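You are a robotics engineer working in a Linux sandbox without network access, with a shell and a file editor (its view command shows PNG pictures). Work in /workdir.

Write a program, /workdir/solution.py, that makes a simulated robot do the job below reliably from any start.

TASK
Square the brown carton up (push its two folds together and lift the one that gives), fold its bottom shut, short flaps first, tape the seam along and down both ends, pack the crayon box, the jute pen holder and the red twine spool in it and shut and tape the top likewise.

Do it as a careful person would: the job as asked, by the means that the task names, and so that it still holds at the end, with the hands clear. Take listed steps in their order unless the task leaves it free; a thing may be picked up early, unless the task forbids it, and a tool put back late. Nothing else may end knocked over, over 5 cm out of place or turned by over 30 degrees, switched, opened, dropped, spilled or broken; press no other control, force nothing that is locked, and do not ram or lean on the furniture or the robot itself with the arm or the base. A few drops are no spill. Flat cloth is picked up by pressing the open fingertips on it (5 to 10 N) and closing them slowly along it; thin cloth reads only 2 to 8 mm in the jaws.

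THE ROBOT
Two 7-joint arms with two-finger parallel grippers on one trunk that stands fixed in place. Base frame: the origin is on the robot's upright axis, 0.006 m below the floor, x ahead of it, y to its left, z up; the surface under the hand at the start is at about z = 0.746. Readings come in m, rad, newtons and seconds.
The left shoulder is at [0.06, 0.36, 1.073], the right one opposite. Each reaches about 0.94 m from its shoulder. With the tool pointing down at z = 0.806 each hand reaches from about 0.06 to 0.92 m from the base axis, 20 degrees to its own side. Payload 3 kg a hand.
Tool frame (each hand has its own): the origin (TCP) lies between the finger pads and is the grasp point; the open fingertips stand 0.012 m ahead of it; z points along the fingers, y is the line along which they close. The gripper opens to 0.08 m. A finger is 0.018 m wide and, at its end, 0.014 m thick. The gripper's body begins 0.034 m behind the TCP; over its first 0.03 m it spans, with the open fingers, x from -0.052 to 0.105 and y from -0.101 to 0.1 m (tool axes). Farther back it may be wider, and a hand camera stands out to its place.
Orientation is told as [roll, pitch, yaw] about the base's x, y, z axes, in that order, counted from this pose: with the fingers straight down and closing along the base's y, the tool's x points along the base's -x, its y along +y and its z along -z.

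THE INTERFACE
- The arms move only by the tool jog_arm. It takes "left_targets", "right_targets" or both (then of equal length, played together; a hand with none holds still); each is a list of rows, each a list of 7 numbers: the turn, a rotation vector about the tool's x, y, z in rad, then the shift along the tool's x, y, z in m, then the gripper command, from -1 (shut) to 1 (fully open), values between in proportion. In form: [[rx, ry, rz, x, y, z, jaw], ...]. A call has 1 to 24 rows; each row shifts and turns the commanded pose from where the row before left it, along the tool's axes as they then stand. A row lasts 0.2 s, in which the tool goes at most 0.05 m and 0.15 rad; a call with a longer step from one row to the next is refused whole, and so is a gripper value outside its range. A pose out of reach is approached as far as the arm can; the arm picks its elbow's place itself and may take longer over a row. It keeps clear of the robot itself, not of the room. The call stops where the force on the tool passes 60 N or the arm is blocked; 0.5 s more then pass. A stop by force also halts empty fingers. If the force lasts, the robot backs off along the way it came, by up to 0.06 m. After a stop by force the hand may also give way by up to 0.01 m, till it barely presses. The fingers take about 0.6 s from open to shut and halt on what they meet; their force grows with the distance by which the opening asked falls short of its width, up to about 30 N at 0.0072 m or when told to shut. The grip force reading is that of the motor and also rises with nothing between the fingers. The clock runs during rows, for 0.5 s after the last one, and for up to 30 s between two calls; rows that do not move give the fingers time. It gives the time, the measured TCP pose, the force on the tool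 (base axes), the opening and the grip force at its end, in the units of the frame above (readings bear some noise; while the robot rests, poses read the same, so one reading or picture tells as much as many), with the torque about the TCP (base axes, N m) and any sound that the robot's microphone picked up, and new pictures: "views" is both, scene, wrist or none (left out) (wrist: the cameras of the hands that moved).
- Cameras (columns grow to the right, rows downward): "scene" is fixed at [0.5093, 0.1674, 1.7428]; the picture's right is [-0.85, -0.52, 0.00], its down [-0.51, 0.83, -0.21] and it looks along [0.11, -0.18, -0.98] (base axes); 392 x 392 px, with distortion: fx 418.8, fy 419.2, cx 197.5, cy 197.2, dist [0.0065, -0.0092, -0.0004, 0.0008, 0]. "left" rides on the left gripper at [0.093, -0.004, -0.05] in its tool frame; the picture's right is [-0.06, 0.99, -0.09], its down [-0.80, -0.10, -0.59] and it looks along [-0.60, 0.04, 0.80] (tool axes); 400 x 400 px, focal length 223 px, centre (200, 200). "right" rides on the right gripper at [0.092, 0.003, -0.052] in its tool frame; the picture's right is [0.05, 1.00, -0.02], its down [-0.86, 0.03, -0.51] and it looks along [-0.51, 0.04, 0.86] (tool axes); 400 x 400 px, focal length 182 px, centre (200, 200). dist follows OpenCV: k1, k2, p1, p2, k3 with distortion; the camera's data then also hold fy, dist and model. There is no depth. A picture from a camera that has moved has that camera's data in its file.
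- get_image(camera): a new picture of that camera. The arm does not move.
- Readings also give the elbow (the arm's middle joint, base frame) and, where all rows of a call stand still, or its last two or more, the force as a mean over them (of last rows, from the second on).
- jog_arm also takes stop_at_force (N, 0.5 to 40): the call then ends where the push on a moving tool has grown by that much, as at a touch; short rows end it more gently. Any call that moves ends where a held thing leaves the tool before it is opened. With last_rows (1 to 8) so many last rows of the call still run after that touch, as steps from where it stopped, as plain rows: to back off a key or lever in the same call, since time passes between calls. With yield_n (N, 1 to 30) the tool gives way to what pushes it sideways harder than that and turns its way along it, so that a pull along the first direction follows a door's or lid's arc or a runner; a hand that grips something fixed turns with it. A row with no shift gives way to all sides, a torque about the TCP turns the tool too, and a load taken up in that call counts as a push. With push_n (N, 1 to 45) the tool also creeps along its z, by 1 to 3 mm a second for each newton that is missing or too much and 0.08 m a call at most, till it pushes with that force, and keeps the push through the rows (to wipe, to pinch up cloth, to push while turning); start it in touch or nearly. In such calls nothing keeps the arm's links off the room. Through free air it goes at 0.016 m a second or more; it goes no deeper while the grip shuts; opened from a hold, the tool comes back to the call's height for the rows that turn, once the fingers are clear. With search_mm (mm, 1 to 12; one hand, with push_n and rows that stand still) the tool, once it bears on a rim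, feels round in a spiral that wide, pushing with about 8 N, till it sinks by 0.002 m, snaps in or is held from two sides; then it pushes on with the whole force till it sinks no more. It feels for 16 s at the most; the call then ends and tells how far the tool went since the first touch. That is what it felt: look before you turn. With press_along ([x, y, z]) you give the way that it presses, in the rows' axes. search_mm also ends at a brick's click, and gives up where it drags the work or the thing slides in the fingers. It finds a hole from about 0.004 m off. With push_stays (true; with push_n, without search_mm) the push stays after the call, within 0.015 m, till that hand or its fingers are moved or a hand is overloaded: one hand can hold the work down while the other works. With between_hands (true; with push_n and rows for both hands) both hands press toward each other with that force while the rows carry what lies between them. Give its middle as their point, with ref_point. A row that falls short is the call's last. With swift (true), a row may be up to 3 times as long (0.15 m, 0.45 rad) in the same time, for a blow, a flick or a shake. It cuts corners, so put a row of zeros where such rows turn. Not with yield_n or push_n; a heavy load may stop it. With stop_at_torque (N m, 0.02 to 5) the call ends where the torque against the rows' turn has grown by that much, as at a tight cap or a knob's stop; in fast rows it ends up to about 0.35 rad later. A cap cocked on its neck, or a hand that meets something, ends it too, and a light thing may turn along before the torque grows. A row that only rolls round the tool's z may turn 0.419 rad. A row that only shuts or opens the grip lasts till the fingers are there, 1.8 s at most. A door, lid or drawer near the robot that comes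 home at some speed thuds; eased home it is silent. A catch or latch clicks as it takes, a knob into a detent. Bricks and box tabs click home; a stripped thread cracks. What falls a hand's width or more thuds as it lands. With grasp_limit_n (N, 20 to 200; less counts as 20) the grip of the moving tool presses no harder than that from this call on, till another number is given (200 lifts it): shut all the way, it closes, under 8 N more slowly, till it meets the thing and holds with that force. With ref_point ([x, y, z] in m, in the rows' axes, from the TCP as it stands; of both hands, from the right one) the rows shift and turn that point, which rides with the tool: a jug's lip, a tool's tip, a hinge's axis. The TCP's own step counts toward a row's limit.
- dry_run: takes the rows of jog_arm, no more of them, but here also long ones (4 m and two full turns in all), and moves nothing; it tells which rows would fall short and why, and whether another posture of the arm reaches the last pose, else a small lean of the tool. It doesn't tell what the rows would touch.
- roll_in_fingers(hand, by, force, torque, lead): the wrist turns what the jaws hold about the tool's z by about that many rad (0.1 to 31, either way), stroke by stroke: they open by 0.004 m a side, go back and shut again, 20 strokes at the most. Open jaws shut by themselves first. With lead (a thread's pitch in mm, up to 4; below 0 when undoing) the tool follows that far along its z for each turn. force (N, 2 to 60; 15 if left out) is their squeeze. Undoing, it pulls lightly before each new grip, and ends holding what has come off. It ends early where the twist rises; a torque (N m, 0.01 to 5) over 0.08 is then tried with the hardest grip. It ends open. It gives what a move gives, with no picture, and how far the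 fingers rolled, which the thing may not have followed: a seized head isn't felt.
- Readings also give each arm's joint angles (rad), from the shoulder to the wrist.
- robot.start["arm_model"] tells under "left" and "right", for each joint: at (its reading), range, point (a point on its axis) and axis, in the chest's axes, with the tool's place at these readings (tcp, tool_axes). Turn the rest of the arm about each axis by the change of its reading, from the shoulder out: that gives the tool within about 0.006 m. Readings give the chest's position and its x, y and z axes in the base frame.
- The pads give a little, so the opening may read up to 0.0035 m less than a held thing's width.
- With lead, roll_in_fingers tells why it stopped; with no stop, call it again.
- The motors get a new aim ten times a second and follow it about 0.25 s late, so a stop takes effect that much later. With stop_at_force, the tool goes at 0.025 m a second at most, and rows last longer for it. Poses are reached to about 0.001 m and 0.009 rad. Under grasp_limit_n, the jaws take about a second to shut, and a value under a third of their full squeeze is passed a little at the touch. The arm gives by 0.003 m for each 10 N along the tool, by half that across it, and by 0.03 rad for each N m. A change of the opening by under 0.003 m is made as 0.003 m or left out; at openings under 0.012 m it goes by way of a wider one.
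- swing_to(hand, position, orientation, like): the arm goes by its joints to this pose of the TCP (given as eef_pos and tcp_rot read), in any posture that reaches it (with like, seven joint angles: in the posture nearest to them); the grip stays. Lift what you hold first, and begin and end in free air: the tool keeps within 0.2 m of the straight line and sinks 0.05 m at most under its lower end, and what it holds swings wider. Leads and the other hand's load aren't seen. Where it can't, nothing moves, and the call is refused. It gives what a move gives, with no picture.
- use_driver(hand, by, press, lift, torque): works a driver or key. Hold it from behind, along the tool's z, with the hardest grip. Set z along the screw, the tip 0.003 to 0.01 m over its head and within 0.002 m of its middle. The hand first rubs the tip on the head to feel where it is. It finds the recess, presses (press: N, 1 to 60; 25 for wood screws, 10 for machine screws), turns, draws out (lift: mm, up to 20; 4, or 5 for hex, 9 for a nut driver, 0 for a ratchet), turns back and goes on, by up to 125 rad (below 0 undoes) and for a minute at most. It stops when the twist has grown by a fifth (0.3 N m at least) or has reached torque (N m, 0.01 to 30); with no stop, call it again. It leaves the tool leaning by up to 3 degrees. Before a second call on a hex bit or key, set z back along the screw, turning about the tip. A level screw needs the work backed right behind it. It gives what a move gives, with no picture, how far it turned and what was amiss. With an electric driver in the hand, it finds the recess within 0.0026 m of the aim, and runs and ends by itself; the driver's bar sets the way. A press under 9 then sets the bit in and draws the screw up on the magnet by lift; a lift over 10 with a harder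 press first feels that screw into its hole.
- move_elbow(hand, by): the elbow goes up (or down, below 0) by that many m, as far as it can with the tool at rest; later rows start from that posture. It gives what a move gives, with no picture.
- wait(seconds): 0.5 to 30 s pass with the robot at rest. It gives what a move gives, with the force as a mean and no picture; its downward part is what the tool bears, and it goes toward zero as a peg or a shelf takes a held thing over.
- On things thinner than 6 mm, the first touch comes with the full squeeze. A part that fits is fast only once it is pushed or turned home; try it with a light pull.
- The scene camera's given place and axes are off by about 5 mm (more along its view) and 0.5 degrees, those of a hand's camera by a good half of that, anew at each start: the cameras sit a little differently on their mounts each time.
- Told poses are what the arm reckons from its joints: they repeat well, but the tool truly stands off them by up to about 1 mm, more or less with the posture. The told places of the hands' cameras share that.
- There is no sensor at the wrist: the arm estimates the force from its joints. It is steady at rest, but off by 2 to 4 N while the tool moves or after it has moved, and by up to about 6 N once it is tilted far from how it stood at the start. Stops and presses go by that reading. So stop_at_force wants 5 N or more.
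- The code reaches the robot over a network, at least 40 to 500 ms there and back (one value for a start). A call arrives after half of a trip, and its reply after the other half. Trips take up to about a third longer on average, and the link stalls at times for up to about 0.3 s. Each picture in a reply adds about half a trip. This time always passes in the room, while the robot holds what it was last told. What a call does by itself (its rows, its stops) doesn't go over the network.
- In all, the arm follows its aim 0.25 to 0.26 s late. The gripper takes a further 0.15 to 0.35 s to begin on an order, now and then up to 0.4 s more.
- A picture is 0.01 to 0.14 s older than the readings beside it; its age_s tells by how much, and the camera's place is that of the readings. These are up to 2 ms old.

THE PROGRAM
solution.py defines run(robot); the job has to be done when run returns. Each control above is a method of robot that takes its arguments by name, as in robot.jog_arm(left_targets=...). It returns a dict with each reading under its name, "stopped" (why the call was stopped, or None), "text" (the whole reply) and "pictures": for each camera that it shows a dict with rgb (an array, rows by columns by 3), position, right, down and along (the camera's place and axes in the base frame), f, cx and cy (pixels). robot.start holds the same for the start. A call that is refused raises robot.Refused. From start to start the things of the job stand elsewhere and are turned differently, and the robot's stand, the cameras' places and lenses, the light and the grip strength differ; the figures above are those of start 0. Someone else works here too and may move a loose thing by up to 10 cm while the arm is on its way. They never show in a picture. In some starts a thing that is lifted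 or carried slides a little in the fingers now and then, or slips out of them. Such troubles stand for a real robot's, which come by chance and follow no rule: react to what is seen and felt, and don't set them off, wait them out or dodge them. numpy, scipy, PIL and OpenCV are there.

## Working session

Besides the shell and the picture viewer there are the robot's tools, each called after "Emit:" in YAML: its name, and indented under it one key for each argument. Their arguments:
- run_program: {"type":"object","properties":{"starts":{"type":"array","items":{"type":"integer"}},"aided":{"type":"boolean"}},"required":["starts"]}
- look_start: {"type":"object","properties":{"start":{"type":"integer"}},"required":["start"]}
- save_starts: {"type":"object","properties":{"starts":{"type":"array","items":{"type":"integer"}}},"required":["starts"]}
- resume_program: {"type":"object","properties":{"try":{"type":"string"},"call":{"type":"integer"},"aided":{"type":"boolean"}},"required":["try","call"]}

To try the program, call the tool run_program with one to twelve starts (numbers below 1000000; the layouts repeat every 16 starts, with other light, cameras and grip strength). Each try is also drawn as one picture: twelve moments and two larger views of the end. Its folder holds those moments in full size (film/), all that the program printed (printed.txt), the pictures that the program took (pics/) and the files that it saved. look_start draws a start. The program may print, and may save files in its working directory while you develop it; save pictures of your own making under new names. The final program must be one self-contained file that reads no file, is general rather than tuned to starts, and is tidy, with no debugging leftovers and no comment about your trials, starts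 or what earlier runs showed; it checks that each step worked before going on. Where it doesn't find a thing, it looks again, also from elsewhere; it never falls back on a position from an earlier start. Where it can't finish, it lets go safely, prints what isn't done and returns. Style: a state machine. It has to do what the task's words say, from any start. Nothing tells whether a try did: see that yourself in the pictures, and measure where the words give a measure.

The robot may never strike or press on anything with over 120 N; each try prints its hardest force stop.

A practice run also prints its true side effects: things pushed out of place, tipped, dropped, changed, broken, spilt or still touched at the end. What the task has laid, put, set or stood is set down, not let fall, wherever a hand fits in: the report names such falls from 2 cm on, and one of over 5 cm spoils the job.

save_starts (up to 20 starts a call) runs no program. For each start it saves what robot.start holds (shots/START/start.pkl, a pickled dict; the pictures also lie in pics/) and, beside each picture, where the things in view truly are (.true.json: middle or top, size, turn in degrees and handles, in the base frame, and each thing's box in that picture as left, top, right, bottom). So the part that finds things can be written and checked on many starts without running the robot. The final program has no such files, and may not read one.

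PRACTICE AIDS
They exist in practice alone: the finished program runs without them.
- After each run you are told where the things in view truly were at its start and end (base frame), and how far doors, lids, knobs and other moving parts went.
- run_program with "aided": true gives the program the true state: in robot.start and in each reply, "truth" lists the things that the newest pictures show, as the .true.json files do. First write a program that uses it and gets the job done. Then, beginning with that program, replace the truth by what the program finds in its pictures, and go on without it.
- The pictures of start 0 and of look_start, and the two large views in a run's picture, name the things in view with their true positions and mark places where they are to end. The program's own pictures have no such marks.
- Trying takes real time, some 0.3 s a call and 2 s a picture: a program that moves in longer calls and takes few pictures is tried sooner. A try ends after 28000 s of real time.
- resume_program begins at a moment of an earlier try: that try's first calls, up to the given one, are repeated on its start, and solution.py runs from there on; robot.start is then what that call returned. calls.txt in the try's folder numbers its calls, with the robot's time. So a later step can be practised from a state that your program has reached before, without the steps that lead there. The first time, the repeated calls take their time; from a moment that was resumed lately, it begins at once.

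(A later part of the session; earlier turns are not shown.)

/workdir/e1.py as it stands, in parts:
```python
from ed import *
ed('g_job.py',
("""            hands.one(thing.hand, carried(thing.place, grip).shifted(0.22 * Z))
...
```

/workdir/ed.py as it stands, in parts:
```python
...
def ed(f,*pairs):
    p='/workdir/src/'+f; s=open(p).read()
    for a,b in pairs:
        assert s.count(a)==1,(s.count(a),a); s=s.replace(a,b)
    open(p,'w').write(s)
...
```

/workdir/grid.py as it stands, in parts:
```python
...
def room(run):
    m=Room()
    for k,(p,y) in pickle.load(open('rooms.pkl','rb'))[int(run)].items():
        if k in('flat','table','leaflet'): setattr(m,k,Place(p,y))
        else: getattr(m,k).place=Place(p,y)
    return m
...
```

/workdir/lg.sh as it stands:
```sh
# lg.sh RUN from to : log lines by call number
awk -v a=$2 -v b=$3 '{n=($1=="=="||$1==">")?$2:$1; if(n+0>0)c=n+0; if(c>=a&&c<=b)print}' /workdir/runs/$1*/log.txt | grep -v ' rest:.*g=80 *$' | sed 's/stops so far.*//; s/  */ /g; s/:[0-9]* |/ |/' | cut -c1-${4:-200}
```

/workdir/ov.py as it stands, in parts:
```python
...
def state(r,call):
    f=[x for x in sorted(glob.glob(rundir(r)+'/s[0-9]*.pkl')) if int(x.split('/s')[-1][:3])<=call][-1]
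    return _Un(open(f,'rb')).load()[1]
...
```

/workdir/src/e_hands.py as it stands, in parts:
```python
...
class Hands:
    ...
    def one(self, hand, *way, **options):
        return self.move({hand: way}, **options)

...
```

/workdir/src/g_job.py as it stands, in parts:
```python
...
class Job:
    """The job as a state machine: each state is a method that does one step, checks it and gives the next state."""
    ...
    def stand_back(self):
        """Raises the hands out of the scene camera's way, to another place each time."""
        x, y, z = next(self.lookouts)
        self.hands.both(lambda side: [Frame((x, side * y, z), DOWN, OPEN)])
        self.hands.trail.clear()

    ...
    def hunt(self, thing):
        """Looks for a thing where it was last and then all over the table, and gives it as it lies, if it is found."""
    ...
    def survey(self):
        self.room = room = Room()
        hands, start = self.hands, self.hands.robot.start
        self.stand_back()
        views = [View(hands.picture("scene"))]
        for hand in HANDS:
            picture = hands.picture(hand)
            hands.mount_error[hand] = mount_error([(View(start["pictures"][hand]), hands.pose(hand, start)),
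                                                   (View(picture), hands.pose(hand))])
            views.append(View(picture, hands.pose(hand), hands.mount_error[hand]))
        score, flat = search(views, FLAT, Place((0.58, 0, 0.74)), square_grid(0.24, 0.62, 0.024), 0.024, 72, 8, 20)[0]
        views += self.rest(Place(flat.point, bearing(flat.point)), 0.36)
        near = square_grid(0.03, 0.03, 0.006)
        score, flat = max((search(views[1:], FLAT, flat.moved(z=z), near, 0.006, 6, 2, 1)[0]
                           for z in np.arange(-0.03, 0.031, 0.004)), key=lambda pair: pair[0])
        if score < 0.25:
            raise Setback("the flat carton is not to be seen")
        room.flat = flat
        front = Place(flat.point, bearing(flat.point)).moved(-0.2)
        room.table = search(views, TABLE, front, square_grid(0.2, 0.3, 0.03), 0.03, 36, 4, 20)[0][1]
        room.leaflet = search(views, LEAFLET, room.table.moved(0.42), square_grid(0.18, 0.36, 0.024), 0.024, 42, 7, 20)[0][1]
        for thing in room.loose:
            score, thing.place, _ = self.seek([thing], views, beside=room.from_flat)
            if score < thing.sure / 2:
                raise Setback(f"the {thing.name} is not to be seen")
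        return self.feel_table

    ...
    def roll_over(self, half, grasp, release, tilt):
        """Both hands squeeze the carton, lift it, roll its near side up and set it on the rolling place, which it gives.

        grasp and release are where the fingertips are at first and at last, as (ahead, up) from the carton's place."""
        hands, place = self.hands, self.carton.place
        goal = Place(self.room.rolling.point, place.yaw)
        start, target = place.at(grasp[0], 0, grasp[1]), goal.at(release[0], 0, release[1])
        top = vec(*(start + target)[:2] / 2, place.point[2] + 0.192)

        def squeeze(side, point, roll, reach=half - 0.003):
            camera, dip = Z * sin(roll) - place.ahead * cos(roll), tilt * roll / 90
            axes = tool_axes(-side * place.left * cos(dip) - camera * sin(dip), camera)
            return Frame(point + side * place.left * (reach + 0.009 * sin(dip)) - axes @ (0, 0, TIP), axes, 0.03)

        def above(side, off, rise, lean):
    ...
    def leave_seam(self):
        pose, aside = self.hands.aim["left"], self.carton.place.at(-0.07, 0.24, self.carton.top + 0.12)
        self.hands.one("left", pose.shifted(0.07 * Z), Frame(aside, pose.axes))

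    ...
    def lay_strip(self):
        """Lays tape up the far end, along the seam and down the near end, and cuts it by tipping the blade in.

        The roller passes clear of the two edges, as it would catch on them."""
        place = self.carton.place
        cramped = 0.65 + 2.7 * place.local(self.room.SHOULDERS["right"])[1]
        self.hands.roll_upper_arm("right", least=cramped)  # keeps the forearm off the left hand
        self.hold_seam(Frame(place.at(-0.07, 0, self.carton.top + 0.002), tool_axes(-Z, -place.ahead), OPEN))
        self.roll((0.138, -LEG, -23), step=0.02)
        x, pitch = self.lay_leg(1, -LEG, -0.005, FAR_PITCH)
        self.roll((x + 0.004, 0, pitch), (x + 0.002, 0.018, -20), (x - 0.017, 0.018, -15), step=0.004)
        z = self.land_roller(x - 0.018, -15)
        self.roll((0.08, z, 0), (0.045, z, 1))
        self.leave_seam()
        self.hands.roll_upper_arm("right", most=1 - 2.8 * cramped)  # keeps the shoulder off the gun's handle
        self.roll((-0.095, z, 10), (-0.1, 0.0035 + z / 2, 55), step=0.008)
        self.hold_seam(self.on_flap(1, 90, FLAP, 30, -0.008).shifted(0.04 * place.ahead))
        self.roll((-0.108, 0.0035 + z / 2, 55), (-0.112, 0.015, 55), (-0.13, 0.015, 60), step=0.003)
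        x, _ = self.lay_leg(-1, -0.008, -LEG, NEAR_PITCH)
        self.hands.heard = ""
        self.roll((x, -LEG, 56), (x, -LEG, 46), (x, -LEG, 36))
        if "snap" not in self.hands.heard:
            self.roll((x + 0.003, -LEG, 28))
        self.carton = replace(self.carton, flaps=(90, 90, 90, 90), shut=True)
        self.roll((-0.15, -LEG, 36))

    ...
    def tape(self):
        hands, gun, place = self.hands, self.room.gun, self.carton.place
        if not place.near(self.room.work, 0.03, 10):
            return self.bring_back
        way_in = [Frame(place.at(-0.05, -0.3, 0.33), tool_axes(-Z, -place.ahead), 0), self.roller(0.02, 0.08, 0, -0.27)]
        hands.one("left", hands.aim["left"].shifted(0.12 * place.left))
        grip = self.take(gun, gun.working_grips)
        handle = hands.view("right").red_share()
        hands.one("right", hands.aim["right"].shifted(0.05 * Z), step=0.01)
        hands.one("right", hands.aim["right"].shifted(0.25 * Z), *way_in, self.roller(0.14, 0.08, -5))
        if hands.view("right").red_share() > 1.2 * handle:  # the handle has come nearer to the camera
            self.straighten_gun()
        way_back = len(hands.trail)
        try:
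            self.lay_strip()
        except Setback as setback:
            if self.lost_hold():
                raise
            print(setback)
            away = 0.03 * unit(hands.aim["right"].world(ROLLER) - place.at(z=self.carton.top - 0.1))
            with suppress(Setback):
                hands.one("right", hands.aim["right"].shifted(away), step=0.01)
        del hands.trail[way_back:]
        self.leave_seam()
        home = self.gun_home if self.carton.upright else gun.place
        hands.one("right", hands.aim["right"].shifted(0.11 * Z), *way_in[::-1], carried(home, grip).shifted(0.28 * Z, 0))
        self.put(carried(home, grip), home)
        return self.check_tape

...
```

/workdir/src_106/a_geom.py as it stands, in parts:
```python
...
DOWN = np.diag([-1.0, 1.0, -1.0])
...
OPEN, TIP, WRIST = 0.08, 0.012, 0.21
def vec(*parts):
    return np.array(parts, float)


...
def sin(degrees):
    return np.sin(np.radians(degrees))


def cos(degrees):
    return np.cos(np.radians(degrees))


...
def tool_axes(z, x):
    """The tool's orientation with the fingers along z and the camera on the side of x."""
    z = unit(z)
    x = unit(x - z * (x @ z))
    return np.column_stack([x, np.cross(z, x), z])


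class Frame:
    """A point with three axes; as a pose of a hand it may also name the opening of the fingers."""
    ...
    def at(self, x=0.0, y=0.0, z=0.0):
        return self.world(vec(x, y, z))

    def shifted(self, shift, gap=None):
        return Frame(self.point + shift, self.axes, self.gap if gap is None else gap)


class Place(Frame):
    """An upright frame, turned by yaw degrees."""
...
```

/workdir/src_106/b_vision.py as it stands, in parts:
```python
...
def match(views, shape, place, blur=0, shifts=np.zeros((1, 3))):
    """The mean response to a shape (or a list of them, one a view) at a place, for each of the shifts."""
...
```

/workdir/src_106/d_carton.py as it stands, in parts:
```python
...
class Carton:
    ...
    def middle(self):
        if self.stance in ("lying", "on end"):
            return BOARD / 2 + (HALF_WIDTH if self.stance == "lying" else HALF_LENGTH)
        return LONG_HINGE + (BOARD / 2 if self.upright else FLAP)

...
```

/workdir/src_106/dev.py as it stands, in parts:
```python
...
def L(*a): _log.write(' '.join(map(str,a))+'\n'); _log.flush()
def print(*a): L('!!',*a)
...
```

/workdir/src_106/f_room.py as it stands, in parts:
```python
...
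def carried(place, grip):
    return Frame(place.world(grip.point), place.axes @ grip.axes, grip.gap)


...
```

```bash
cd /workdir && for r in runs/107_*; do echo "$r"; grep "feel_table.*row" $r/log.txt | grep -v '!!' | cut -c1-130; done; grep -h "choose_work_place" runs/107_start121/log.txt runs/101_start105/log.txt; bash lg.sh 107_start121 318 345 170
```

```text
runs/107_start121
  12 feel_table:1137 | r 388,-581,753 e=1,0,14 r=0 F=0,-2,1 g=20 T=-0.03  row 15 (right hand): changed by as much as was asked; th
  28 feel_table:1137 | l 449,315,754 e=0,0,15 r=0 F=-1,-1,0 g=20 T=-0.02  row 15 (left hand): passed its limit at 60 N (the readin
  44 feel_table:1137 | r 388,-582,754 e=0,0,15 r=0 F=1,0,1 g=20 T=-0.12  row 15 (right hand): changed by as much as was asked; the
runs/107_start129
  12 feel_table:1137 | r 525,-514,759 e=0,0,16 r=0 F=0,2,3 g=20 T=0.05  row 14 (right hand): changed by as much as was asked; the 
  28 feel_table:1137 | r 526,-504,759 e=0,0,16 r=0 F=0,1,1 g=20 T=0.03  row 15 (right hand): changed by as much as was asked; the 
runs/107_start130
  12 feel_table:1137 | l 538,381,749 e=0,1,14 r=0 F=-1,1,-1 g=20 T=0.02  row 16 (left hand): changed by as much as was asked; the 
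  28 feel_table:1137 | l 540,379,749 e=0,0,14 r=0 F=2,1,-1 g=20 T=0.05  row 17 (left hand): changed by as much as was asked; the c
runs/107_start131
  12 feel_table:1137 | r 521,-64,749 e=0,0,14 r=0 F=0,-1,2 g=20 T=0.12  row 16 (right hand): changed by as much as was asked; the 
  28 feel_table:1137 | r 522,-48,749 e=-1,1,14 r=0 F=1,-1,1 g=20 T=0.09  row 16 (right hand): changed by as much as was asked; the
runs/107_start132
  12 feel_table:1137 | r 522,-325,743 e=1,-1,16 r=0 F=1,1,1 g=20 T=-0.18  row 14 (right hand): changed by as much as was asked; th
  28 feel_table:1137 | r 520,-325,743 e=-1,-1,16 r=0 F=2,-1,0 g=20 T=-0.23  row 14 (right hand): changed by as much as was asked; 
runs/107_start133
  47 feel_table:1137 | l 475,98,754 e=2,0,11 r=0 F=1,-1,3 g=20 T=-0.20  row 18 (left hand): changed by as much as was asked; the c
runs/107_start134
  12 feel_table:1137 | r 455,-460,744 e=0,0,17 r=0 F=-1,0,2 g=21 T=-0.02  row 12 (right hand): changed by as much as was asked; th
  28 feel_table:1137 | r 455,-460,744 e=0,0,17 r=0 F=-2,0,3 g=20 T=-0.04  row 13 (right hand): changed by as much as was asked; th
runs/107_start135
  12 feel_table:1137 | r 542,-448,748 e=0,0,17 r=0 F=1,0,0 g=20 T=0.01  row 13 (right hand): changed by as much as was asked; the 
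  28 feel_table:1137 | r 540,-447,748 e=0,0,13 r=0 F=1,2,-1 g=20 T=-0.11  row 18 (right hand): changed by as much as was asked; th
runs/107_start138
  12 feel_table:1137 | r 542,-419,750 e=-1,0,15 r=0 F=0,-1,0 g=20 T=-0.18  row 15 (right hand): changed by as much as was asked; t
  28 feel_table:1137 | r 542,-429,750 e=0,0,15 r=0 F=0,0,-1 g=20 T=-0.15  row 16 (right hand): changed by as much as was asked; th
runs/107_start139
  12 feel_table:1137 | r 540,-284,751 e=0,0,16 r=0 F=0,-1,-1 g=20 T=0.18  row 15 (right hand): changed by as much as was asked; th
  28 feel_table:1137 | r 530,-234,751 e=0,0,16 r=0 F=0,-1,1 g=20 T=0.02  row 14 (right hand): changed by as much as was asked; the
runs/107_start140
  12 feel_table:1137 | r 568,-241,753 e=0,0,14 r=0 F=0,-1,3 g=20 T=-0.10  row 16 (right hand): changed by as much as was asked; th
  28 feel_table:1137 | r 576,-236,753 e=0,0,14 r=0 F=0,-2,2 g=20 T=0.06  row 16 (right hand): changed by as much as was asked; the
runs/107_start141
  12 feel_table:1137 | r 485,-602,756 e=-1,0,9 r=0 F=1,1,0 g=20 T=0.01  row 20 (right hand): changed by as much as was asked; the 
  28 feel_table:1137 | r 492,-590,756 e=0,0,9 r=0 F=0,0,0 g=20 T=-0.13  row 20 (right hand): changed by as much as was asked; the 
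  > 45 choose_work_place work 460,40,742/-4.0 flat 498,-123,742/3.8 table 316,-64,742/-4.5 leaflet 738,-116,742/-5.0
  > 13 choose_work_place work 460,40,741/-4.0 flat 498,-127,741/4.2 table 312,-72,741/-4.5 leaflet 738,-117,741/-4.7
 > 320 fitted 0.49 along 460,42,742/12.0 (0, 0, 0, 3) skew -2 moved 1,1 err 0,1
== 320 spread t=621 BB=90 FB=90 LB=90 RB=90 BT=1 FT=1 LW=88
 321 spread | l 448,98,916 F=0,-1,2 g=60 | r 473,-14,916 F=0,-1,1 g=60 
 322 spread | l 434,166,859 F=1,3,6 g=60 | r 488,-82,859 F=0,-3,6 g=59 BT=-98 FT=-98
 323 spread | l 438,145,999 F=0,-1,0 g=60 | r 484,-62,999 F=1,-1,-1 g=60 BT=-49 FT=-49
 324 rest | l 304,164,1082 F=-1,-2,1 g=80 | r 367,-134,1081 F=0,-1,0 g=79 
 > 328 fitted 0.44 along 459,42,742/11.6 (0, 0, -48, -48) skew -3 moved -1,1 err -1,1
== 328 pack t=640 BB=90 FB=90 LB=90 RB=90 BT=-49 FT=-49 LW=88
 329 make_way | r 350,-270,1080 F=1,0,-1 g=79 
 331 approach | l 705,257,985 F=-1,-1,1 g=72 
 333 approach | l 705,258,896 F=0,-2,1 g=72 
 > 334 find crayon box 0.41 674,240,742/27.4
 > 334 find crayon box 0.41 674,240,742/27.4
 > 334 polish 674,240,742/27.4 [48.6 25.1 23. ]
 335 approach | l 703,256,816 F=0,-2,3 g=72 
 > 336 find crayon box 0.37 674,240,742/27.4
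 > 336 find crayon box 0.37 674,240,742/27.4
 > 336 polish 675,241,742/27.3 [48. 24.1 24.9]
 337 take | l 705,256,766 F=0,-2,2 g=72 
 338 take | l 704,257,765 F=0,-2,2 g=48 the left forearm leant on something, up to 7 N
!! pack: the left forearm leant on something, up to 7 N
 339 retrace | l 705,256,766 F=2,-2,2 g=72 the left forearm leant on something, up to 5 N
 340 retrace | l 704,255,816 F=0,-1,0 g=72 
 341 retrace | l 705,258,896 F=0,-1,1 g=72 
 342 retrace | l 706,258,985 F=1,-3,1 g=72 
 343 let_go | l 706,258,985 F=1,-2,1 g=72 
 344 let_go | r 350,-270,1080 F=0,1,0 g=79 
== 344 recover t=667 BB=90 FB=90 LB=90 RB=90 BT=-49 FT=-49 RT=1 LW=88
 345 rest | l 303,168,1083 F=-1,-2,1 g=80 | r 364,-134,1082 F=1,-1,0 g=79 
```

```bash
cd /workdir && bash lg.sh 107_start133 0 45 130 | grep -v "let_go\|retrace\|stand_back"; bash lg.sh 107_start134 80 112 200; sed -n 309,400p src/f_room.py
```

```text
== 0 survey t=0 LW=2 carton:632,-45,744/-71 wall:680,-187,753/0 gun:603,-435,771/40 box:731,229,754/-50 spool:576,343,763/98 holde
 > 9 find tape gun 0.52 586,-475,742/41.0
 > 9 find twine spool 0.20 576,340,742/-3.1
!! survey: the twine spool is not to be seen
== 11 recover t=18 LW=2
== 11 survey t=18 LW=2
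 > 20 find tape gun 0.51 584,-474,746/40.6
 > 20 find twine spool 0.25 574,340,746/-3.0
 > 20 find pen holder 0.38 572,217,746/-3.0
 > 20 find crayon box 0.22 725,227,746/-49.9
== 20 feel_table t=28 LW=2
!! feel_table: INJECTED
== 24 recover t=43 LW=2
== 24 survey t=43 LW=2
 > 33 find tape gun 0.52 586,-475,742/40.8
 > 33 find twine spool 0.20 576,340,742/-3.2
!! survey: the twine spool is not to be seen
== 35 recover t=60 LW=2
== 35 survey t=60 LW=2
 > 44 find tape gun 0.50 584,-474,746/40.5
 > 44 find twine spool 0.26 574,341,746/-3.1
 > 44 find pen holder 0.39 572,216,746/-3.1
 > 44 find crayon box 0.23 726,228,746/-49.0
== 44 feel_table t=71 LW=2
 80 roll_over | l 566,167,1012 F=0,-1,-3 g=30 | r 523,-148,1013 F=-1,-2,-2 g=30 
 > 85 fitted 0.50 across 506,13,732/-6.3 (0, 3, 0, 3) skew 1 moved 1,-2 err 0,-3
== 85 fold_short t=162 FT=1 LW=89
 86 fold_short | l 529,182,952 F=0,0,0 g=60 | r 502,-158,952 F=-1,-2,0 g=60 
 87 fold_short | l 523,126,940 F=-4,1,4 g=60 | r 509,-103,940 F=0,-4,4 g=60 LB=44 RB=43 LW=88 wall:582,-1,861/0
 88 fold_short | l 522,120,931 F=-2,0,4 g=60 | r 509,-98,932 e=1,0,3 r=1 F=2,-2,6 g=60 LB=56 RB=54
 89 fold_short | l 523,118,926 F=-1,-1,7 g=60 | r 509,-96,926 F=0,-1,6 g=60 LB=65 RB=64
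 90 fold_short | l 523,119,922 e=0,-2,3 r=1 F=0,-3,6 g=60 | r 509,-96,922 e=1,2,4 r=1 F=0,2,8 g=60 LB=74 RB=73
 91 fold_short | l 523,121,919 e=0,-2,4 r=1 F=0,-3,4 g=60 | r 509,-99,919 e=0,2,4 r=0 F=0,1,8 g=60 LB=81 RB=81
 92 fold_short | l 523,124,912 e=0,-3,3 r=1 F=-1,-5,7 g=60 | r 509,-101,913 e=1,3,4 r=0 F=1,4,9 g=61 LB=94 RB=94
 93 fold_short | l 523,126,906 e=0,-3,3 r=1 F=-1,-4,6 g=60 | r 509,-103,906 e=1,3,3 r=0 F=1,5,6 g=61 LB=108 RB=110
 94 fold_short | l 525,143,895 e=0,-3,2 r=0 F=1,-4,3 g=60 | r 506,-120,895 e=0,3,3 r=0 F=-1,7,4 g=61 LB=169 RB=172
 95 fold_short | l 523,130,1034 F=-1,0,-2 g=60 | r 507,-107,1033 F=-1,-1,-1 g=60 LB=140 RB=140 LW=86
 > 100 fitted 0.42 across 505,7,732/-7.6 (141, 150, 0, 3) skew 2 moved -1,-5 err 0,-5
!! fold_short: the short flaps do not stay level
 101 let_go | l 395,179,1132 F=0,0,0 g=80 
 102 let_go | r 361,-125,1132 F=1,-1,1 g=80 
== 102 recover t=190 LB=140 RB=140 FT=2 LW=86 wall:580,-4,861/0
 > 107 fitted 0.43 across 505,7,732/-8.3 (141, 138, 0, 3) skew 2 moved 1,0 err 1,-5
== 107 square_again t=193 LB=140 RB=140 FT=2 LW=86
 108 square_again | l 441,100,1014 F=1,0,-1 g=50 | r 569,-85,1014 F=1,0,0 g=50 
 109 square_again | l 441,100,974 F=0,0,0 g=50 | r 570,-85,974 F=0,2,0 g=50 
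 110 square_again | l 441,100,974 F=1,0,0 g=3 | r 570,-85,974 F=0,2,0 g=3 
 111 square_again | l 440,93,974 F=2,1,0 g=3 | r 571,-78,974 F=1,-2,-1 g=3 LB=89 RB=91 LW=91 carton:430,21,861/-98/t90 wall:583,3,861/0
 112 square_again | l 440,97,1065 F=-1,1,0 g=50 | r 570,-83,1064 F=-1,-1,1 g=50 LW=88 carton:430,25,861/-98/t90 wall:582,-1,861/0
    def choose_work_place(self):
        """The place and heading for the standing carton that leaves the arms and the tape gun most room.

        Rolling the carton over takes more width, and is done farther along the table if the wall is near."""
        spots = vec(0.57, -0.1, self.table.point[2]) + square_grid(0.2, 0.45, 0.005)
        choices = []
        for heading in range(-30, 21, 2):
            def at(*offset):
                return spots + turn(Z, heading) @ offset

            wants = [(self.from_rim(spots), 0.125), (self.from_rim(at(0, 0.15, 0)), 0.02), (self.from_rim(at(0, -0.22, 0)), 0.02),
                     *((self.from_leaflet(at(*point)), 0.02) for point in
                       [(0.35, -0.034, 0.145), (0.35, -0.11, 0.145), (0.32, -0.29, 0.17),
                        (0.13, 0.15, 0), (0.13, -0.03, 0), (0.13, -0.22, 0), (0.09, -0.45, 0.07)]),
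                     (self.from_wall(at(0.08, 0.45, 0)), 0), (self.from_thing(self.gun, spots), 0.17),
                     (np.linalg.norm(spots - self.gun.place.point, axis=1), 0.24),
                     (0.765, self.stretch("right", at(0.262, -0.2, 0.32))), (self.stretch("right", at(-0.28, -0.18, 0.2)), 0.295),
                     (0.77, self.stretch("left", at(-0.07, 0, 0.45))), (spots[:, 0], 0.38 + 0.43 * spots[:, 1] - 0.012 * heading),
                     (3 * self.stretch("right", at(-0.365, 0, 0.375)), 3 * 0.165)]
            cost = sum(np.maximum(need - have, 0) ** 2 for have, need in wants)
            cost += 0.005 * (np.sum((spots[:, :2] - (0.58, 0)) ** 2, 1) + (0.004 * heading) ** 2)
            choices.append((cost.min(), heading, spots[cost.argmin()]))
        _, heading, spot = min(choices)
        self.work = Place(spot, heading)
        self.rolling = Place(spot - max(0.045 - self.from_wall(self.work.at(0.08, 0.45)), 0) * self.table.left, heading)
        for thing in self.goods:
            thing.hand = "left" if self.stretch("left", self.rolling.at(z=0.33)) < 0.74 else "right"

    def in_the_way(self, thing):
        discs = thing.cover()
        points = np.column_stack([discs[:, :2], np.full(len(discs), self.table.point[2])])
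        return (self.from_work(points, thing) - discs[:, 2]).min() < 0

    def parking(self, thing, *grips):
        """The nearest place for a thing that is off the work and leaves room for the hand in these poses."""
        spots = self.table.at(0.25) + square_grid(0.25, TABLE_HALF, 0.015) @ self.table.axes.T
        discs = np.array([*thing.discs(), *((*grip.point[:2], 0.016, 0) for grip in grips)])
        yaws = range(-60, 61, 10) if thing is self.gun else thing.place.yaw + np.arange(0, 360, 15)
        choices = []
        for yaw in yaws:
            points = spots[:, None] + (discs[:, :3] * (1, 1, 0)) @ turn(Z, yaw).T
            wants = [(self.from_work(points, thing), 0.015, 3), (self.from_rim(points), 0.02, 3),
                     (self.clearance(points, thing), 0.035, 3), (self.clearance(points, thing), 0.08, 0.1)]
            cost = sum(weight * np.maximum(need - (have - discs[:, 2]).min(1), 0) for have, need, weight in wants)
            cost += 0.02 * np.linalg.norm(spots - thing.place.point, axis=1) + 0.00002 * abs(wrap(yaw - thing.place.yaw))
            for grip in grips:
                balls, radii = hand_balls(grip)
                cost += 3 * np.maximum(radii + 0.005 - self.clearance(spots[:, None] + balls @ turn(Z, yaw).T, thing), 0).max(1)
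                wrists = spots + turn(Z, yaw) @ grip.at(z=-WRIST)
                stretch = self.stretch(thing.hand, wrists + 0.09 * Z)
                cost += np.maximum([stretch - 0.7, 0.33 - stretch, 0.015 - self.wrist_room(wrists)], 0).sum(0)
                cost += 0.001 * max(abs(twist(thing.hand, turn(Z, yaw) @ grip.axes)) - (120 if thing is self.gun else 80), 0)
            choices.append((cost.min(), yaw, spots[cost.argmin()]))
        _, yaw, spot = min(choices)
        return Place(spot, yaw)
```

```bash
cd /workdir && grep -h "limit\|blocked" runs/107_start121/log.txt | cut -c1-200; grep -l "passed its limit" runs/09*/log.txt runs/10*/log.txt | tr '\n' ' '; bash lg.sh 107_start121 252 319 200 | grep "fitted\|==\|!!\|retrace\|tape\|put"; python3 - <<'E'
import glob,re,numpy as np
S={}
for f in sorted(glob.glob('/workdir/runs/09[0-9]_*/log.txt')+glob.glob('/workdir/runs/10*/log.txt')):
    for l in open(f):
        m=re.match(r'\s*> 9 find (\w+ \w+) ([-\d.]+)',l)
        if m: S.setdefault(m[1],{})[f.split('start')[1][:-8]]=float(m[2])
for k,v in S.items(): print(k,len(v),np.median(list(v.values())),sorted((b,a) for a,b in v.items())[:8])
E
```

```text
  28 feel_table:1137 | l 449,315,754 e=0,0,15 r=0 F=-1,-1,0 g=20 T=-0.02  row 15 (left hand): passed its limit at 60 N (the readings a 
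!! feel_table: stopped in row 15 (left hand): the force on the tool passed its limit at 60 N (the readings are from after the stop); the commanded pose is now the measured one
  266 retrace:562 | r 332,54,1094 e=-122,294,-44 r=38 F=-17,-5,-3 g=26  row 5 (right hand): passed its limit at 73 N (the readings a carton:475,117,872/177/t90 wall:460,-36,872/0 gun:355,56,1059/6/t91
runs/101_start98/log.txt runs/106_start121/log.txt runs/107_start121/log.txt  257 tape | r 539,-501,1051 F=-1,-1,-3 g=22 T=-0.09 gun:563,-473,1050/21/t1
 258 put | r 539,-499,790 F=1,0,-3 g=22 T=-0.00 gun:563,-472,790/21/t1
 259 put | r 540,-499,771 F=0,0,0 g=22 T=-0.12 gun:563,-471,770/21
!! tape: INJECTED
 260 retrace | r 540,-499,790 F=1,-1,-5 g=22 T=0.14 gun:563,-471,790/21
 261 retrace | r 539,-500,1051 F=1,-1,-5 g=22 T=0.19 gun:562,-473,1050/21
 262 retrace | r 417,-249,1102 F=-1,-2,-3 g=22 T=0.30 gun:452,-243,1095/-19/t27
 264 retrace | r 235,56,1046 F=-7,-3,-3 g=22 T=0.72 gun:268,54,1031/-3/t91
 265 retrace | l 501,45,939 e=0,-1,7 r=0 F=-5,0,19 g=60 
 266 retrace | r 332,54,1094 e=-122,294,-44 r=38 F=-17,-5,-3 g=26 row 5 (right hand): passed its limit at 73 N (the readings a carton:475,117,872/177/t90 wall:460,-36,872/0 gun:355,56,1059/6/t91
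 268 retrace | r 543,-500,825 e=4,-1,5 r=2 F=1,0,-3 g=22 T=-0.00 rip, snap carton:475,85,870/-166/t90 wall:506,-65,870/0 gun:574,-470,819/20/t6
 269 retrace | r 545,-500,777 e=5,0,6 r=3 F=1,0,0 g=22 T=-0.09 gun:576,-470,773/20/t2
 270 retrace | r 539,-500,770 F=0,1,1 g=60 gun:571,-469,770/21
 271 retrace | r 539,-500,819 F=1,-1,-1 g=60 
 272 retrace | r 541,-499,899 F=1,-2,0 g=60 
 273 retrace | r 543,-499,988 e=4,0,-2 r=1 F=1,1,0 g=60 
== 275 recover t=530 BB=90 FB=90 LB=90 RB=91 BT=2 FT=1 LW=87
 > 280 fitted 0.35 along 491,10,742/14.4 (90, 90, 90, 90) skew 2 moved 32,-30 err 0,0
== 280 check_tape t=535 BB=90 FB=90 LB=90 RB=91 BT=2 FT=1 LW=87
 > 290 fitted 0.33 along 490,11,742/13.6 (90, 90, 90, 90) skew 2 moved -1,1 err -1,1
 > 290 tape_contrast 38,34,35,37,32,30,35,43,43,41,54,45,47,29,28
== 290 tip_on_end t=556 BB=90 FB=90 LB=90 RB=91 BT=2 FT=1 LW=87
 > 305 fitted 0.35 on end 497,47,742/13.6 (90, 90, 90, 90) skew 2 moved 2,-1 err 2,0
== 305 set_upright t=588 BB=90 FB=90 LB=90 RB=90 BT=1 FT=1 LW=87
tape gun 71 0.51 [(0.34, '62'), (0.4, '136'), (0.41, '94'), (0.42, '120'), (0.42, '92'), (0.46, '110'), (0.46, '152'), (0.46, '168')]
twine spool 71 0.37 [(0.2, '106'), (0.2, '122'), (0.2, '133'), (0.22, '90'), (0.25, '80'), (0.26, '118'), (0.26, '74'), (0.27, '123')]
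pen holder 70 0.375 [(0.2, '111'), (0.2, '77'), (0.22, '122'), (0.22, '123'), (0.22, '124'), (0.23, '79'), (0.24, '139'), (0.29, '103')]
crayon box 70 0.28 [(0.19, '107'), (0.21, '111'), (0.21, '74'), (0.21, '75'), (0.22, '129'), (0.23, '113'), (0.23, '118'), (0.23, '122')]
```

```bash
cd /workdir && cat src/b_vision.py; python3 pv.py 107_start133 2,3,4,8,9 0.9 5
```

```text
class View:
    """One picture with its camera, and the maps that shapes are matched against."""

    def __init__(self, picture, tool=None, mount_error=(0, 0, 0)):
        self.origin = np.float32(picture["position"])
        self.axes = np.float32([picture["right"], picture["down"], picture["along"]])
        self.focal = np.float32([picture["f"], picture.get("fy") or picture["f"]])
        self.centre = np.float32([picture["cx"], picture["cy"]]) - 0.5
        self.dist = picture.get("dist")
        self.rgb = rgb = cv2.GaussianBlur(np.float32(picture["rgb"]), (0, 0), 0.8)
        gx, gy = (cv2.Scharr(np.log(rgb + 20), -1, *order) / 32 for order in ((1, 0), (0, 1)))
        slope = np.sqrt((gx * gx + gy * gy).sum(2)) + 1e-6
        busy = slope / (slope + 0.08)
        redness = (rgb[..., 0] - rgb[..., 1]) / (rgb[..., 0] + rgb[..., 1] + 10)
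        maps = np.dstack([(gy * gy - gx * gx).sum(2) / slope ** 2 * busy, -2 * (gx * gy).sum(2) / slope ** 2 * busy,
                          np.clip((redness - 0.3) / 0.12, 0, 1), busy])
        self.free, self.maps = np.ones(slope.shape, np.float32), {0: maps}
        if tool is not None:
            self.origin += tool.axes @ mount_error
            self.hide_hand(tool)

    def hide(self, corners):
        """Leaves out the part of the picture that a body with these corners takes up."""
        cv2.fillConvexPoly(self.free, cv2.convexHull(np.int32(self.pixels(corners))), 0)
        self.maps = {0: self.maps[0] * self.free[..., None]}

    def hide_hand(self, tool):
        parts = [[(x, side * (tool.gap / 2 + y), z) for x in (-0.011, 0.011)
                  for y, z in ((-0.002, 0.013), (0.016, 0.013), (0.028, -0.04), (0.002, -0.04))] for side in (-1, 1)]
        parts.append([(0.022, y, z) for y in (-0.1, 0.1) for z in (-0.033, -0.08)])
        for corners in parts:
            self.hide(tool.world(corners))

    def pixels(self, points):
        local = (np.float32(points) - self.origin) @ self.axes.T
        depth = np.maximum(local[..., 2], 0.01)
        x, y = local[..., 0] / depth, local[..., 1] / depth
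        if self.dist is not None:
            k1, k2, p1, p2, k3 = np.float32(self.dist)
            r = np.minimum(x * x + y * y, 1)
            gain = 1 + r * (k1 + r * (k2 + r * k3))
            x, y = x * gain + 2 * p1 * x * y + p2 * (r + 2 * x * x), y * gain + p1 * (r + 2 * y * y) + 2 * p2 * x * y
        return np.stack([x, y], -1) * self.focal + self.centre

    @staticmethod
    def sample(image, pixels):
        rows = np.clip(pixels, -9, 9999).reshape(-1, pixels.shape[-2], 2)
        return cv2.remap(image, rows, None, cv2.INTER_LINEAR).reshape(pixels.shape[:-1] + image.shape[2:])

    def red_share(self):
        return self.maps[0][..., 2].mean()

    def blurred(self, blur):
        if blur not in self.maps:
            gain = np.hypot(1, blur / 1.5)
            self.maps[blur] = cv2.GaussianBlur(self.maps[0], (0, 0), blur) * np.float32([gain, gain, 1, 1])
        return self.maps[blur]

    def response(self, points, lines, tints, blur=0):
        """For each probe: how well the picture bears it out, and whether it is in view."""
        pixels = self.pixels(points)
        step = self.pixels(points + 0.002 * lines) - pixels
        dx, dy = step[..., 0], step[..., 1]
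        seen = self.sample(self.blurred(blur), pixels)
        edge = (seen[..., 0] * (dx * dx - dy * dy) + seen[..., 1] * 2 * dx * dy) / (dx * dx + dy * dy + 1e-3)
        return edge + (seen[..., 2:] * tints).sum(-1), self.sample(self.free, pixels)


# A shape is an array of probes: a point, the direction of an edge there, and weights for redness and for texture.

def edges(corners, spacing, closed=False):
    corners = np.array(corners, float)
    probes = []
    for a, b in zip(corners, np.roll(corners, -1, 0) if closed else corners[1:]):
        count = max(1, round(np.linalg.norm(b - a) / spacing))
        part = np.zeros((count, 8))
        part[:, :3] = a + (b - a) * (np.arange(count)[:, None] + 0.5) / count
        part[:, 3:6] = unit(b - a)
        probes.append(part)
    return np.vstack(probes)


def circle(centre, radius, count):
    angles = np.arange(count) * 360 / count
    probes = np.zeros((count, 8))
    probes[:, :3] = centre
    probes[:, :2] += radius * np.column_stack([cos(angles), sin(angles)])
    probes[:, 3:5] = np.column_stack([-sin(angles), cos(angles)])
    return probes


def oblong(x0, x1, y0, y1, z, spacing):
    return edges([(x0, y0, z), (x1, y0, z), (x1, y1, z), (x0, y1, z)], spacing, closed=True)


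def tinted(probes, red=0.0, busy=0.0):
    probes[:, 3:] = (0, 0, 0, red, busy)
    return probes


def posed(probes, frame):
    return np.hstack([frame.world(probes[:, :3]), probes[:, 3:6] @ frame.axes.T, probes[:, 6:]])


def match(views, shape, place, blur=0, shifts=np.zeros((1, 3))):
    """The mean response to a shape (or a list of them, one a view) at a place, for each of the shifts."""
    total = weight = 0
    for view, probes in zip(views, shape if isinstance(shape, list) else [shape] * len(views)):
        if len(probes):
            points = np.float32(place.world(probes[:, :3]) + shifts[:, None])
            borne, seen = view.response(points, np.float32(probes[:, 3:6] @ place.axes.T), probes[:, 6:], blur)
            total, weight = total + borne.sum(-1), weight + 0.75 * seen.sum(-1) + 0.25 * len(probes)
    return np.zeros(len(shifts)) + total / (weight + 1)


def square_grid(half_x, half_y, step):
    xs, ys = (np.arange(-round(half / step), round(half / step) + 1) * step for half in (half_x, half_y))
    return np.array([(x, y, 0) for x in xs for y in ys])


def scan(views, shape, around, shifts, yaws, blur, count=1):
    """The best few places, well apart, among the given shifts and turns of a place."""
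    shifts = shifts @ around.axes.T
    scores = np.array([match(views, shape, around.moved(yaw=yaw), blur, shifts) for yaw in yaws])
    found = []
    for _ in range(count):
        i, j = np.unravel_index(scores.argmax(), scores.shape)
        found.append((scores[i, j], Place(around.point + shifts[j], around.yaw + yaws[i])))
        scores[max(0, i - 1):i + 2, np.linalg.norm(shifts - shifts[j], axis=1) < 0.025] = -9
    return found


def search(views, shape, around, shifts, step, yaw_span=0, yaw_step=1, seeds=12):
    """Coarse-to-fine search; gives (score, place) pairs, the best first."""
    pixel = np.mean([np.linalg.norm(view.origin - around.point) / view.focal[0] for view in views])
    blur = lambda size: round(0.5 * size / pixel)
    yaws = np.arange(-round(yaw_span / yaw_step), round(yaw_span / yaw_step) + 1) * yaw_step
    found = scan(views, shape, around, shifts, yaws, blur(step), seeds)
    while step > 0.0008:
        step, yaw_step = step / 2, yaw_step / 2
        yaws = np.arange(-2, 3) * yaw_step if yaw_span else [0]
        found = [scan(views, shape, place, square_grid(2 * step, 2 * step, step), yaws, blur(step))[0]
                 for _, place in found]
        found = sorted(found, key=lambda pair: -pair[0])[:max(3, len(found) * 2 // 3)]
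    return found


def polish(views, build, place, sizes, slack):
    """Refines a place together with the sizes that `build` takes, each within about its slack."""
    steps = np.r_[0.002, 0.002, 2, slack]

    def cost(change):
        x, y, yaw, *grown = change * steps
        return 0.01 * change[3:] @ change[3:] - match(views, build(*np.add(sizes, grown)), place.moved(x, y, yaw=yaw))[0]

    fits = [minimize(cost, np.zeros(len(steps)), method="Nelder-Mead", options=dict(
        initial_simplex=np.eye(len(steps) + 1, len(steps), -1) * reach, xatol=0.05, fatol=0.001)) for reach in (1, -1)]
    x, y, yaw, *grown = min(fits, key=lambda fit: fit.fun).x * steps
    return place.moved(x, y, yaw=yaw), np.add(sizes, grown)
```

View /workdir/v/a.png

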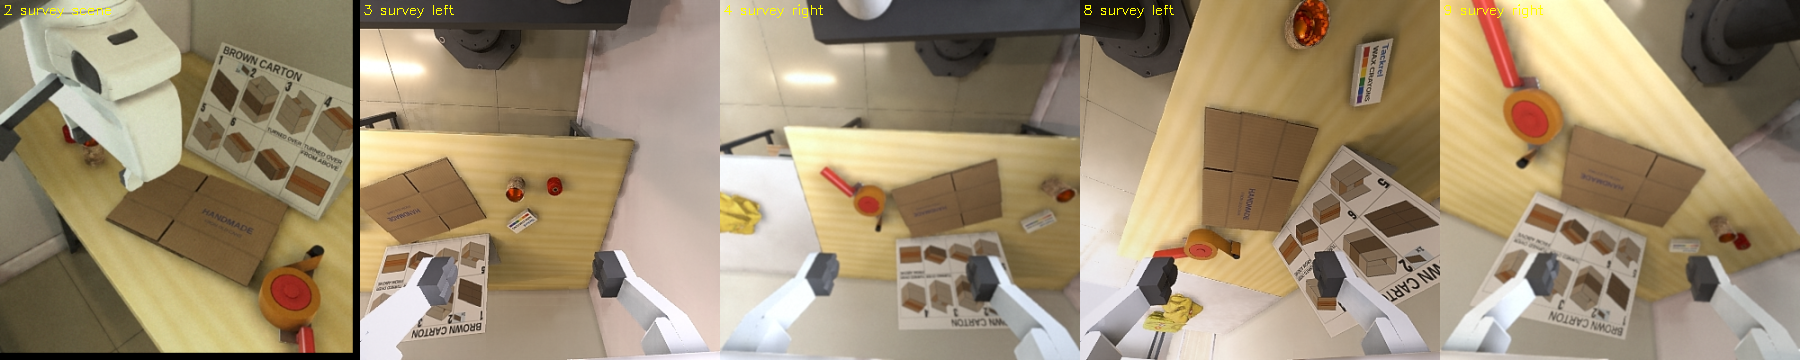

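```bash
cd /workdir && python3 - <<'E'
from ed import *
ed('g_job.py',
('''            if score < thing.sure / 2:
''','''            if score < 0.6 * thing.sure and self.hunt(thing) is not thing:
'''),
('''        del hands.trail[way_back:]
        self.leave_seam()
        home = self.gun_home if self.carton.upright else gun.place
        hands.one("right", hands.aim["right"].shifted(0.11 * Z), *way_in[::-1], carried(home, grip).shifted(0.28 * Z, 0))
''','''        self.leave_seam()
        hands.one("right", hands.aim["right"].shifted(0.11 * Z))
        del hands.trail[way_back:]
        home = self.gun_home if self.carton.upright else gun.place
        hands.one("right", *way_in[::-1], carried(home, grip).shifted(0.28 * Z, 0))
'''),
('''        """Both hands squeeze the carton, lift it, roll its near side up and set it on the rolling place, which it gives.
''','''        """Both hands squeeze the carton, lift it, roll its near side up and set it on the rolling place, which it gives.
'''),
('''        hands, place = self.hands, self.carton.place
        goal = Place(self.room.rolling.point, place.yaw)
''','''        hands, place, goal = self.hands, self.carton.place, self.room.rolling
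'''),
('''            camera, dip = Z * sin(roll) - place.ahead * cos(roll), tilt * roll / 90
            axes = tool_axes(-side * place.left * cos(dip) - camera * sin(dip), camera)
            return Frame(point + side * place.left * (reach + 0.009 * sin(dip)) - axes @ (0, 0, TIP), axes, 0.03)
''','''            middle = Place(point, np.interp(roll, (0, 90), (place.yaw, goal.yaw)))
            camera, dip = Z * sin(roll) - middle.ahead * cos(roll), tilt * roll / 90
            axes = tool_axes(-side * middle.left * cos(dip) - camera * sin(dip), camera)
            return Frame(middle.at(y=side * (reach + 0.009 * sin(dip))) - axes @ (0, 0, TIP), axes, 0.03)
'''))
E
grep -n "def at" -A3 src/a_geom.py
cat > tch.py <<'E'

def feel_table(self):
    hands=self.hands; self.stand_back()
    for hand,spot in (('right',vec(.388,-.581,.742)),('left',vec(.449,.315,.742))):
        pose=Frame(spot+TIP*Z,DOWN,.02)
        hands.one(hand,pose.shifted(.2*Z),pose.shifted(.015*Z))
        for step in (.002,.0013,.0006):
            n=0; zs=[]
            for i in range(8):
                hands.one(hand,pose.shifted((.005+i*.00013)*Z))
                try: hands.one(hand,pose.shifted(-.008*Z),step=step,stop_at_force=6)
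                except Setback as e: n+=1; zs.append(str(e)[60:80])
                zs.append(round(hands.pose(hand).point[2]*1000,1))
            L('RES',hand,step,n,zs)
        L('TXT',hands.state['text'])
        hands.one(hand,pose.shifted(.2*Z))
Job.feel_table=feel_table
E
python3 build.py x=tch.py
```

```text
68:    def at(self, x=0.0, y=0.0, z=0.0):
69-        return self.world(vec(x, y, z))
70-
71-    def shifted(self, shift, gap=None):
```

Emit:
run_program:
  starts: [121]
  aided: true

```text
start 121: the program ran to its end; ended at 187 s after 110 calls; force stops 2, the hardest at 60 N; side effects: none; picture: runs/108_start121/film.png
truly, at the start (base frame, m): crayon box middle [0.675, 0.24, 0.754], turned -153.0 degrees; brown carton inside top [0.447, -0.053, 0.82], turned -87.0 degrees; jute pen holder middle [0.54, 0.223, 0.777], turned 162.0 degrees; red twine spool middle [0.486, 0.124, 0.763], turned -13.0 degrees; brown carton back top flap middle [0.594, -0.195, 0.752], turned to 0.0 degrees (shut 90.0, open 0.0); brown carton back wall middle [0.503, -0.2, 0.752], turned to 178.0 degrees (shut 90.0, open 0.0); brown carton right top flap middle [0.592, -0.23, 0.746], turned to -0.0 degrees (shut 90.0, open 0.0); brown carton right wall middle [0.505, -0.236, 0.746], turned to 2.0 degrees (shut 90.0, open 0.0); brown carton front top flap middle [0.585, -0.045, 0.743], turned to 0.0 degrees (shut 90.0, open 0.0); carton leaflet middle [0.833, -0.125, 0.874], turned -95.0 degrees; brown carton left top flap middle [0.579, -0.01, 0.75], turned to 0.0 degrees (shut 90.0, open 0.0); brown carton back bottom flap middle [0.412, -0.206, 0.752], turned to 0.0 degrees (shut 90.0, open 0.0); brown carton left wall middle [0.492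, -0.016, 0.75], turned to 2.0 degrees (shut 90.0, open 0.0); brown carton right bottom flap middle [0.417, -0.24, 0.746], turned to -0.0 degrees (shut 90.0, open 0.0); red tape gun middle [0.536, -0.422, 0.77], turned 64.0 degrees; brown carton front bottom flap middle [0.403, -0.056, 0.743], turned to 0.0 degrees (shut 90.0, open 0.0)
truly, at the end (base frame, m): brown carton middle [0.494, -0.051, 0.743], turned -87.0 degrees; crayon box middle [0.675, 0.24, 0.754], turned -153.0 degrees; brown carton inside top [0.447, -0.053, 0.82], turned -87.0 degrees; jute pen holder middle [0.54, 0.223, 0.777], turned 162.0 degrees; red twine spool middle [0.486, 0.124, 0.763], turned -13.0 degrees; red tape gun middle [0.536, -0.422, 0.77], turned 64.0 degrees; brown carton left wall middle [0.492, -0.016, 0.75], turned to 2.0 degrees (shut 90.0, open 0.0); brown carton left bottom flap middle [0.405, -0.021, 0.75], turned to 0.0 degrees (shut 90.0, open 0.0); brown carton right bottom flap middle [0.417, -0.24, 0.746], turned to -0.0 degrees (shut 90.0, open 0.0); brown carton left top flap middle [0.579, -0.01, 0.75], turned to 0.0 degrees (shut 90.0, open 0.0); brown carton right wall middle [0.505, -0.236, 0.746], turned to 2.0 degrees (shut 90.0, open 0.0); brown carton back bottom flap middle [0.412, -0.206, 0.752], turned to 0.0 degrees (shut 90.0, open 0.0); brown carton front bottom flap middle [0.403, -0.056, 0.743], turned to 0.0 degrees (shut 90.0, open 0.0); brown carton front top flap middle [0.585, -0.045, 0.743], turned to 0.0 degrees (shut 90.0, open 0.0); brown carton back wall middle [0.503, -0.2, 0.752], turned to 178.0 degrees (shut 90.0, open 0.0)
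truly, parts that move: brown carton back top flap turns from 90 (shut) to 0 (open) degrees: 0 at the start, 0 to 0 on the way, 0 at the end; brown carton back wall turns from 90 (shut) to 0 (open) degrees: 178 at the start, 178 to 178 on the way, 178 at the end; brown carton right top flap turns from 90 (shut) to 0 (open) degrees: -0 at the start, -0 to -0 on the way, -0 at the end; brown carton right wall turns from 90 (shut) to 0 (open) degrees: 2 at the start, 2 to 2 on the way, 2 at the end; brown carton front top flap turns from 90 (shut) to 0 (open) degrees: 0 at the start, 0 to 0 on the way, 0 at the end; brown carton left top flap turns from 90 (shut) to 0 (open) degrees: 0 at the start, 0 to 0 on the way, 0 at the end; brown carton back bottom flap turns from 90 (shut) to 0 (open) degrees: 0 at the start, 0 to 0 on the way, 0 at the end; brown carton left wall turns from 90 (shut) to 0 (open) degrees: 2 at the start, 2 to 2 on the way, 2 at the end
```

```bash
cd /workdir && grep "^RES" runs/108_start121/log.txt | sed 's/np.float64//g'; grep -A22 "^TXT" runs/108_start121/log.txt | grep -v "^left\|^right\|^chest\|^truth" | cut -c1-220 | head -8
```

```text
RES right 0.002 0 [(753.8), (753.5), (753.5), (753.6), (753.5), (753.6), (753.6), (753.5)]
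RES right 0.0013 0 [(753.5), (753.4), (753.6), (753.6), (753.6), (753.6), (753.6), (753.7)]
RES right 0.0006 0 [(753.6), (753.5), (753.7), (753.6), (753.7), (753.6), (753.6), (753.6)]
RES left 0.002 2 [(753.8), 'ts limit at 60 N (th', (753.6), (753.8), (753.8), (753.5), (753.6), (753.7), 'ts limit at 60 N (th', (753.5)]
RES left 0.0013 0 [(753.7), (753.7), (753.8), (753.7), (753.6), (753.7), (753.8), (753.6)]
RES left 0.0006 0 [(753.6), (753.6), (753.6), (753.7), (753.6), (753.8), (753.6), (753.8)]
TXT t: 100.4
stopped in row 14 (right hand): the force on the tool changed by as much as was asked; the commanded pose now lies on the row's line, as far along as the tool got
  60 feel_table:1900 | r 390,-580,953 F=1,0,1 g=20 T=-0.04   
  61 feel_table:1890 | l 448,315,769 F=-1,-1,2 g=20 T=-0.07   
--
TXT t: 184.6
stops so far: 2, the hardest at 60 N
stopped in row 15 (left hand): the force on the tool changed by as much as was asked; the commanded pose now lies on the row's line, as far along as the tool got
```

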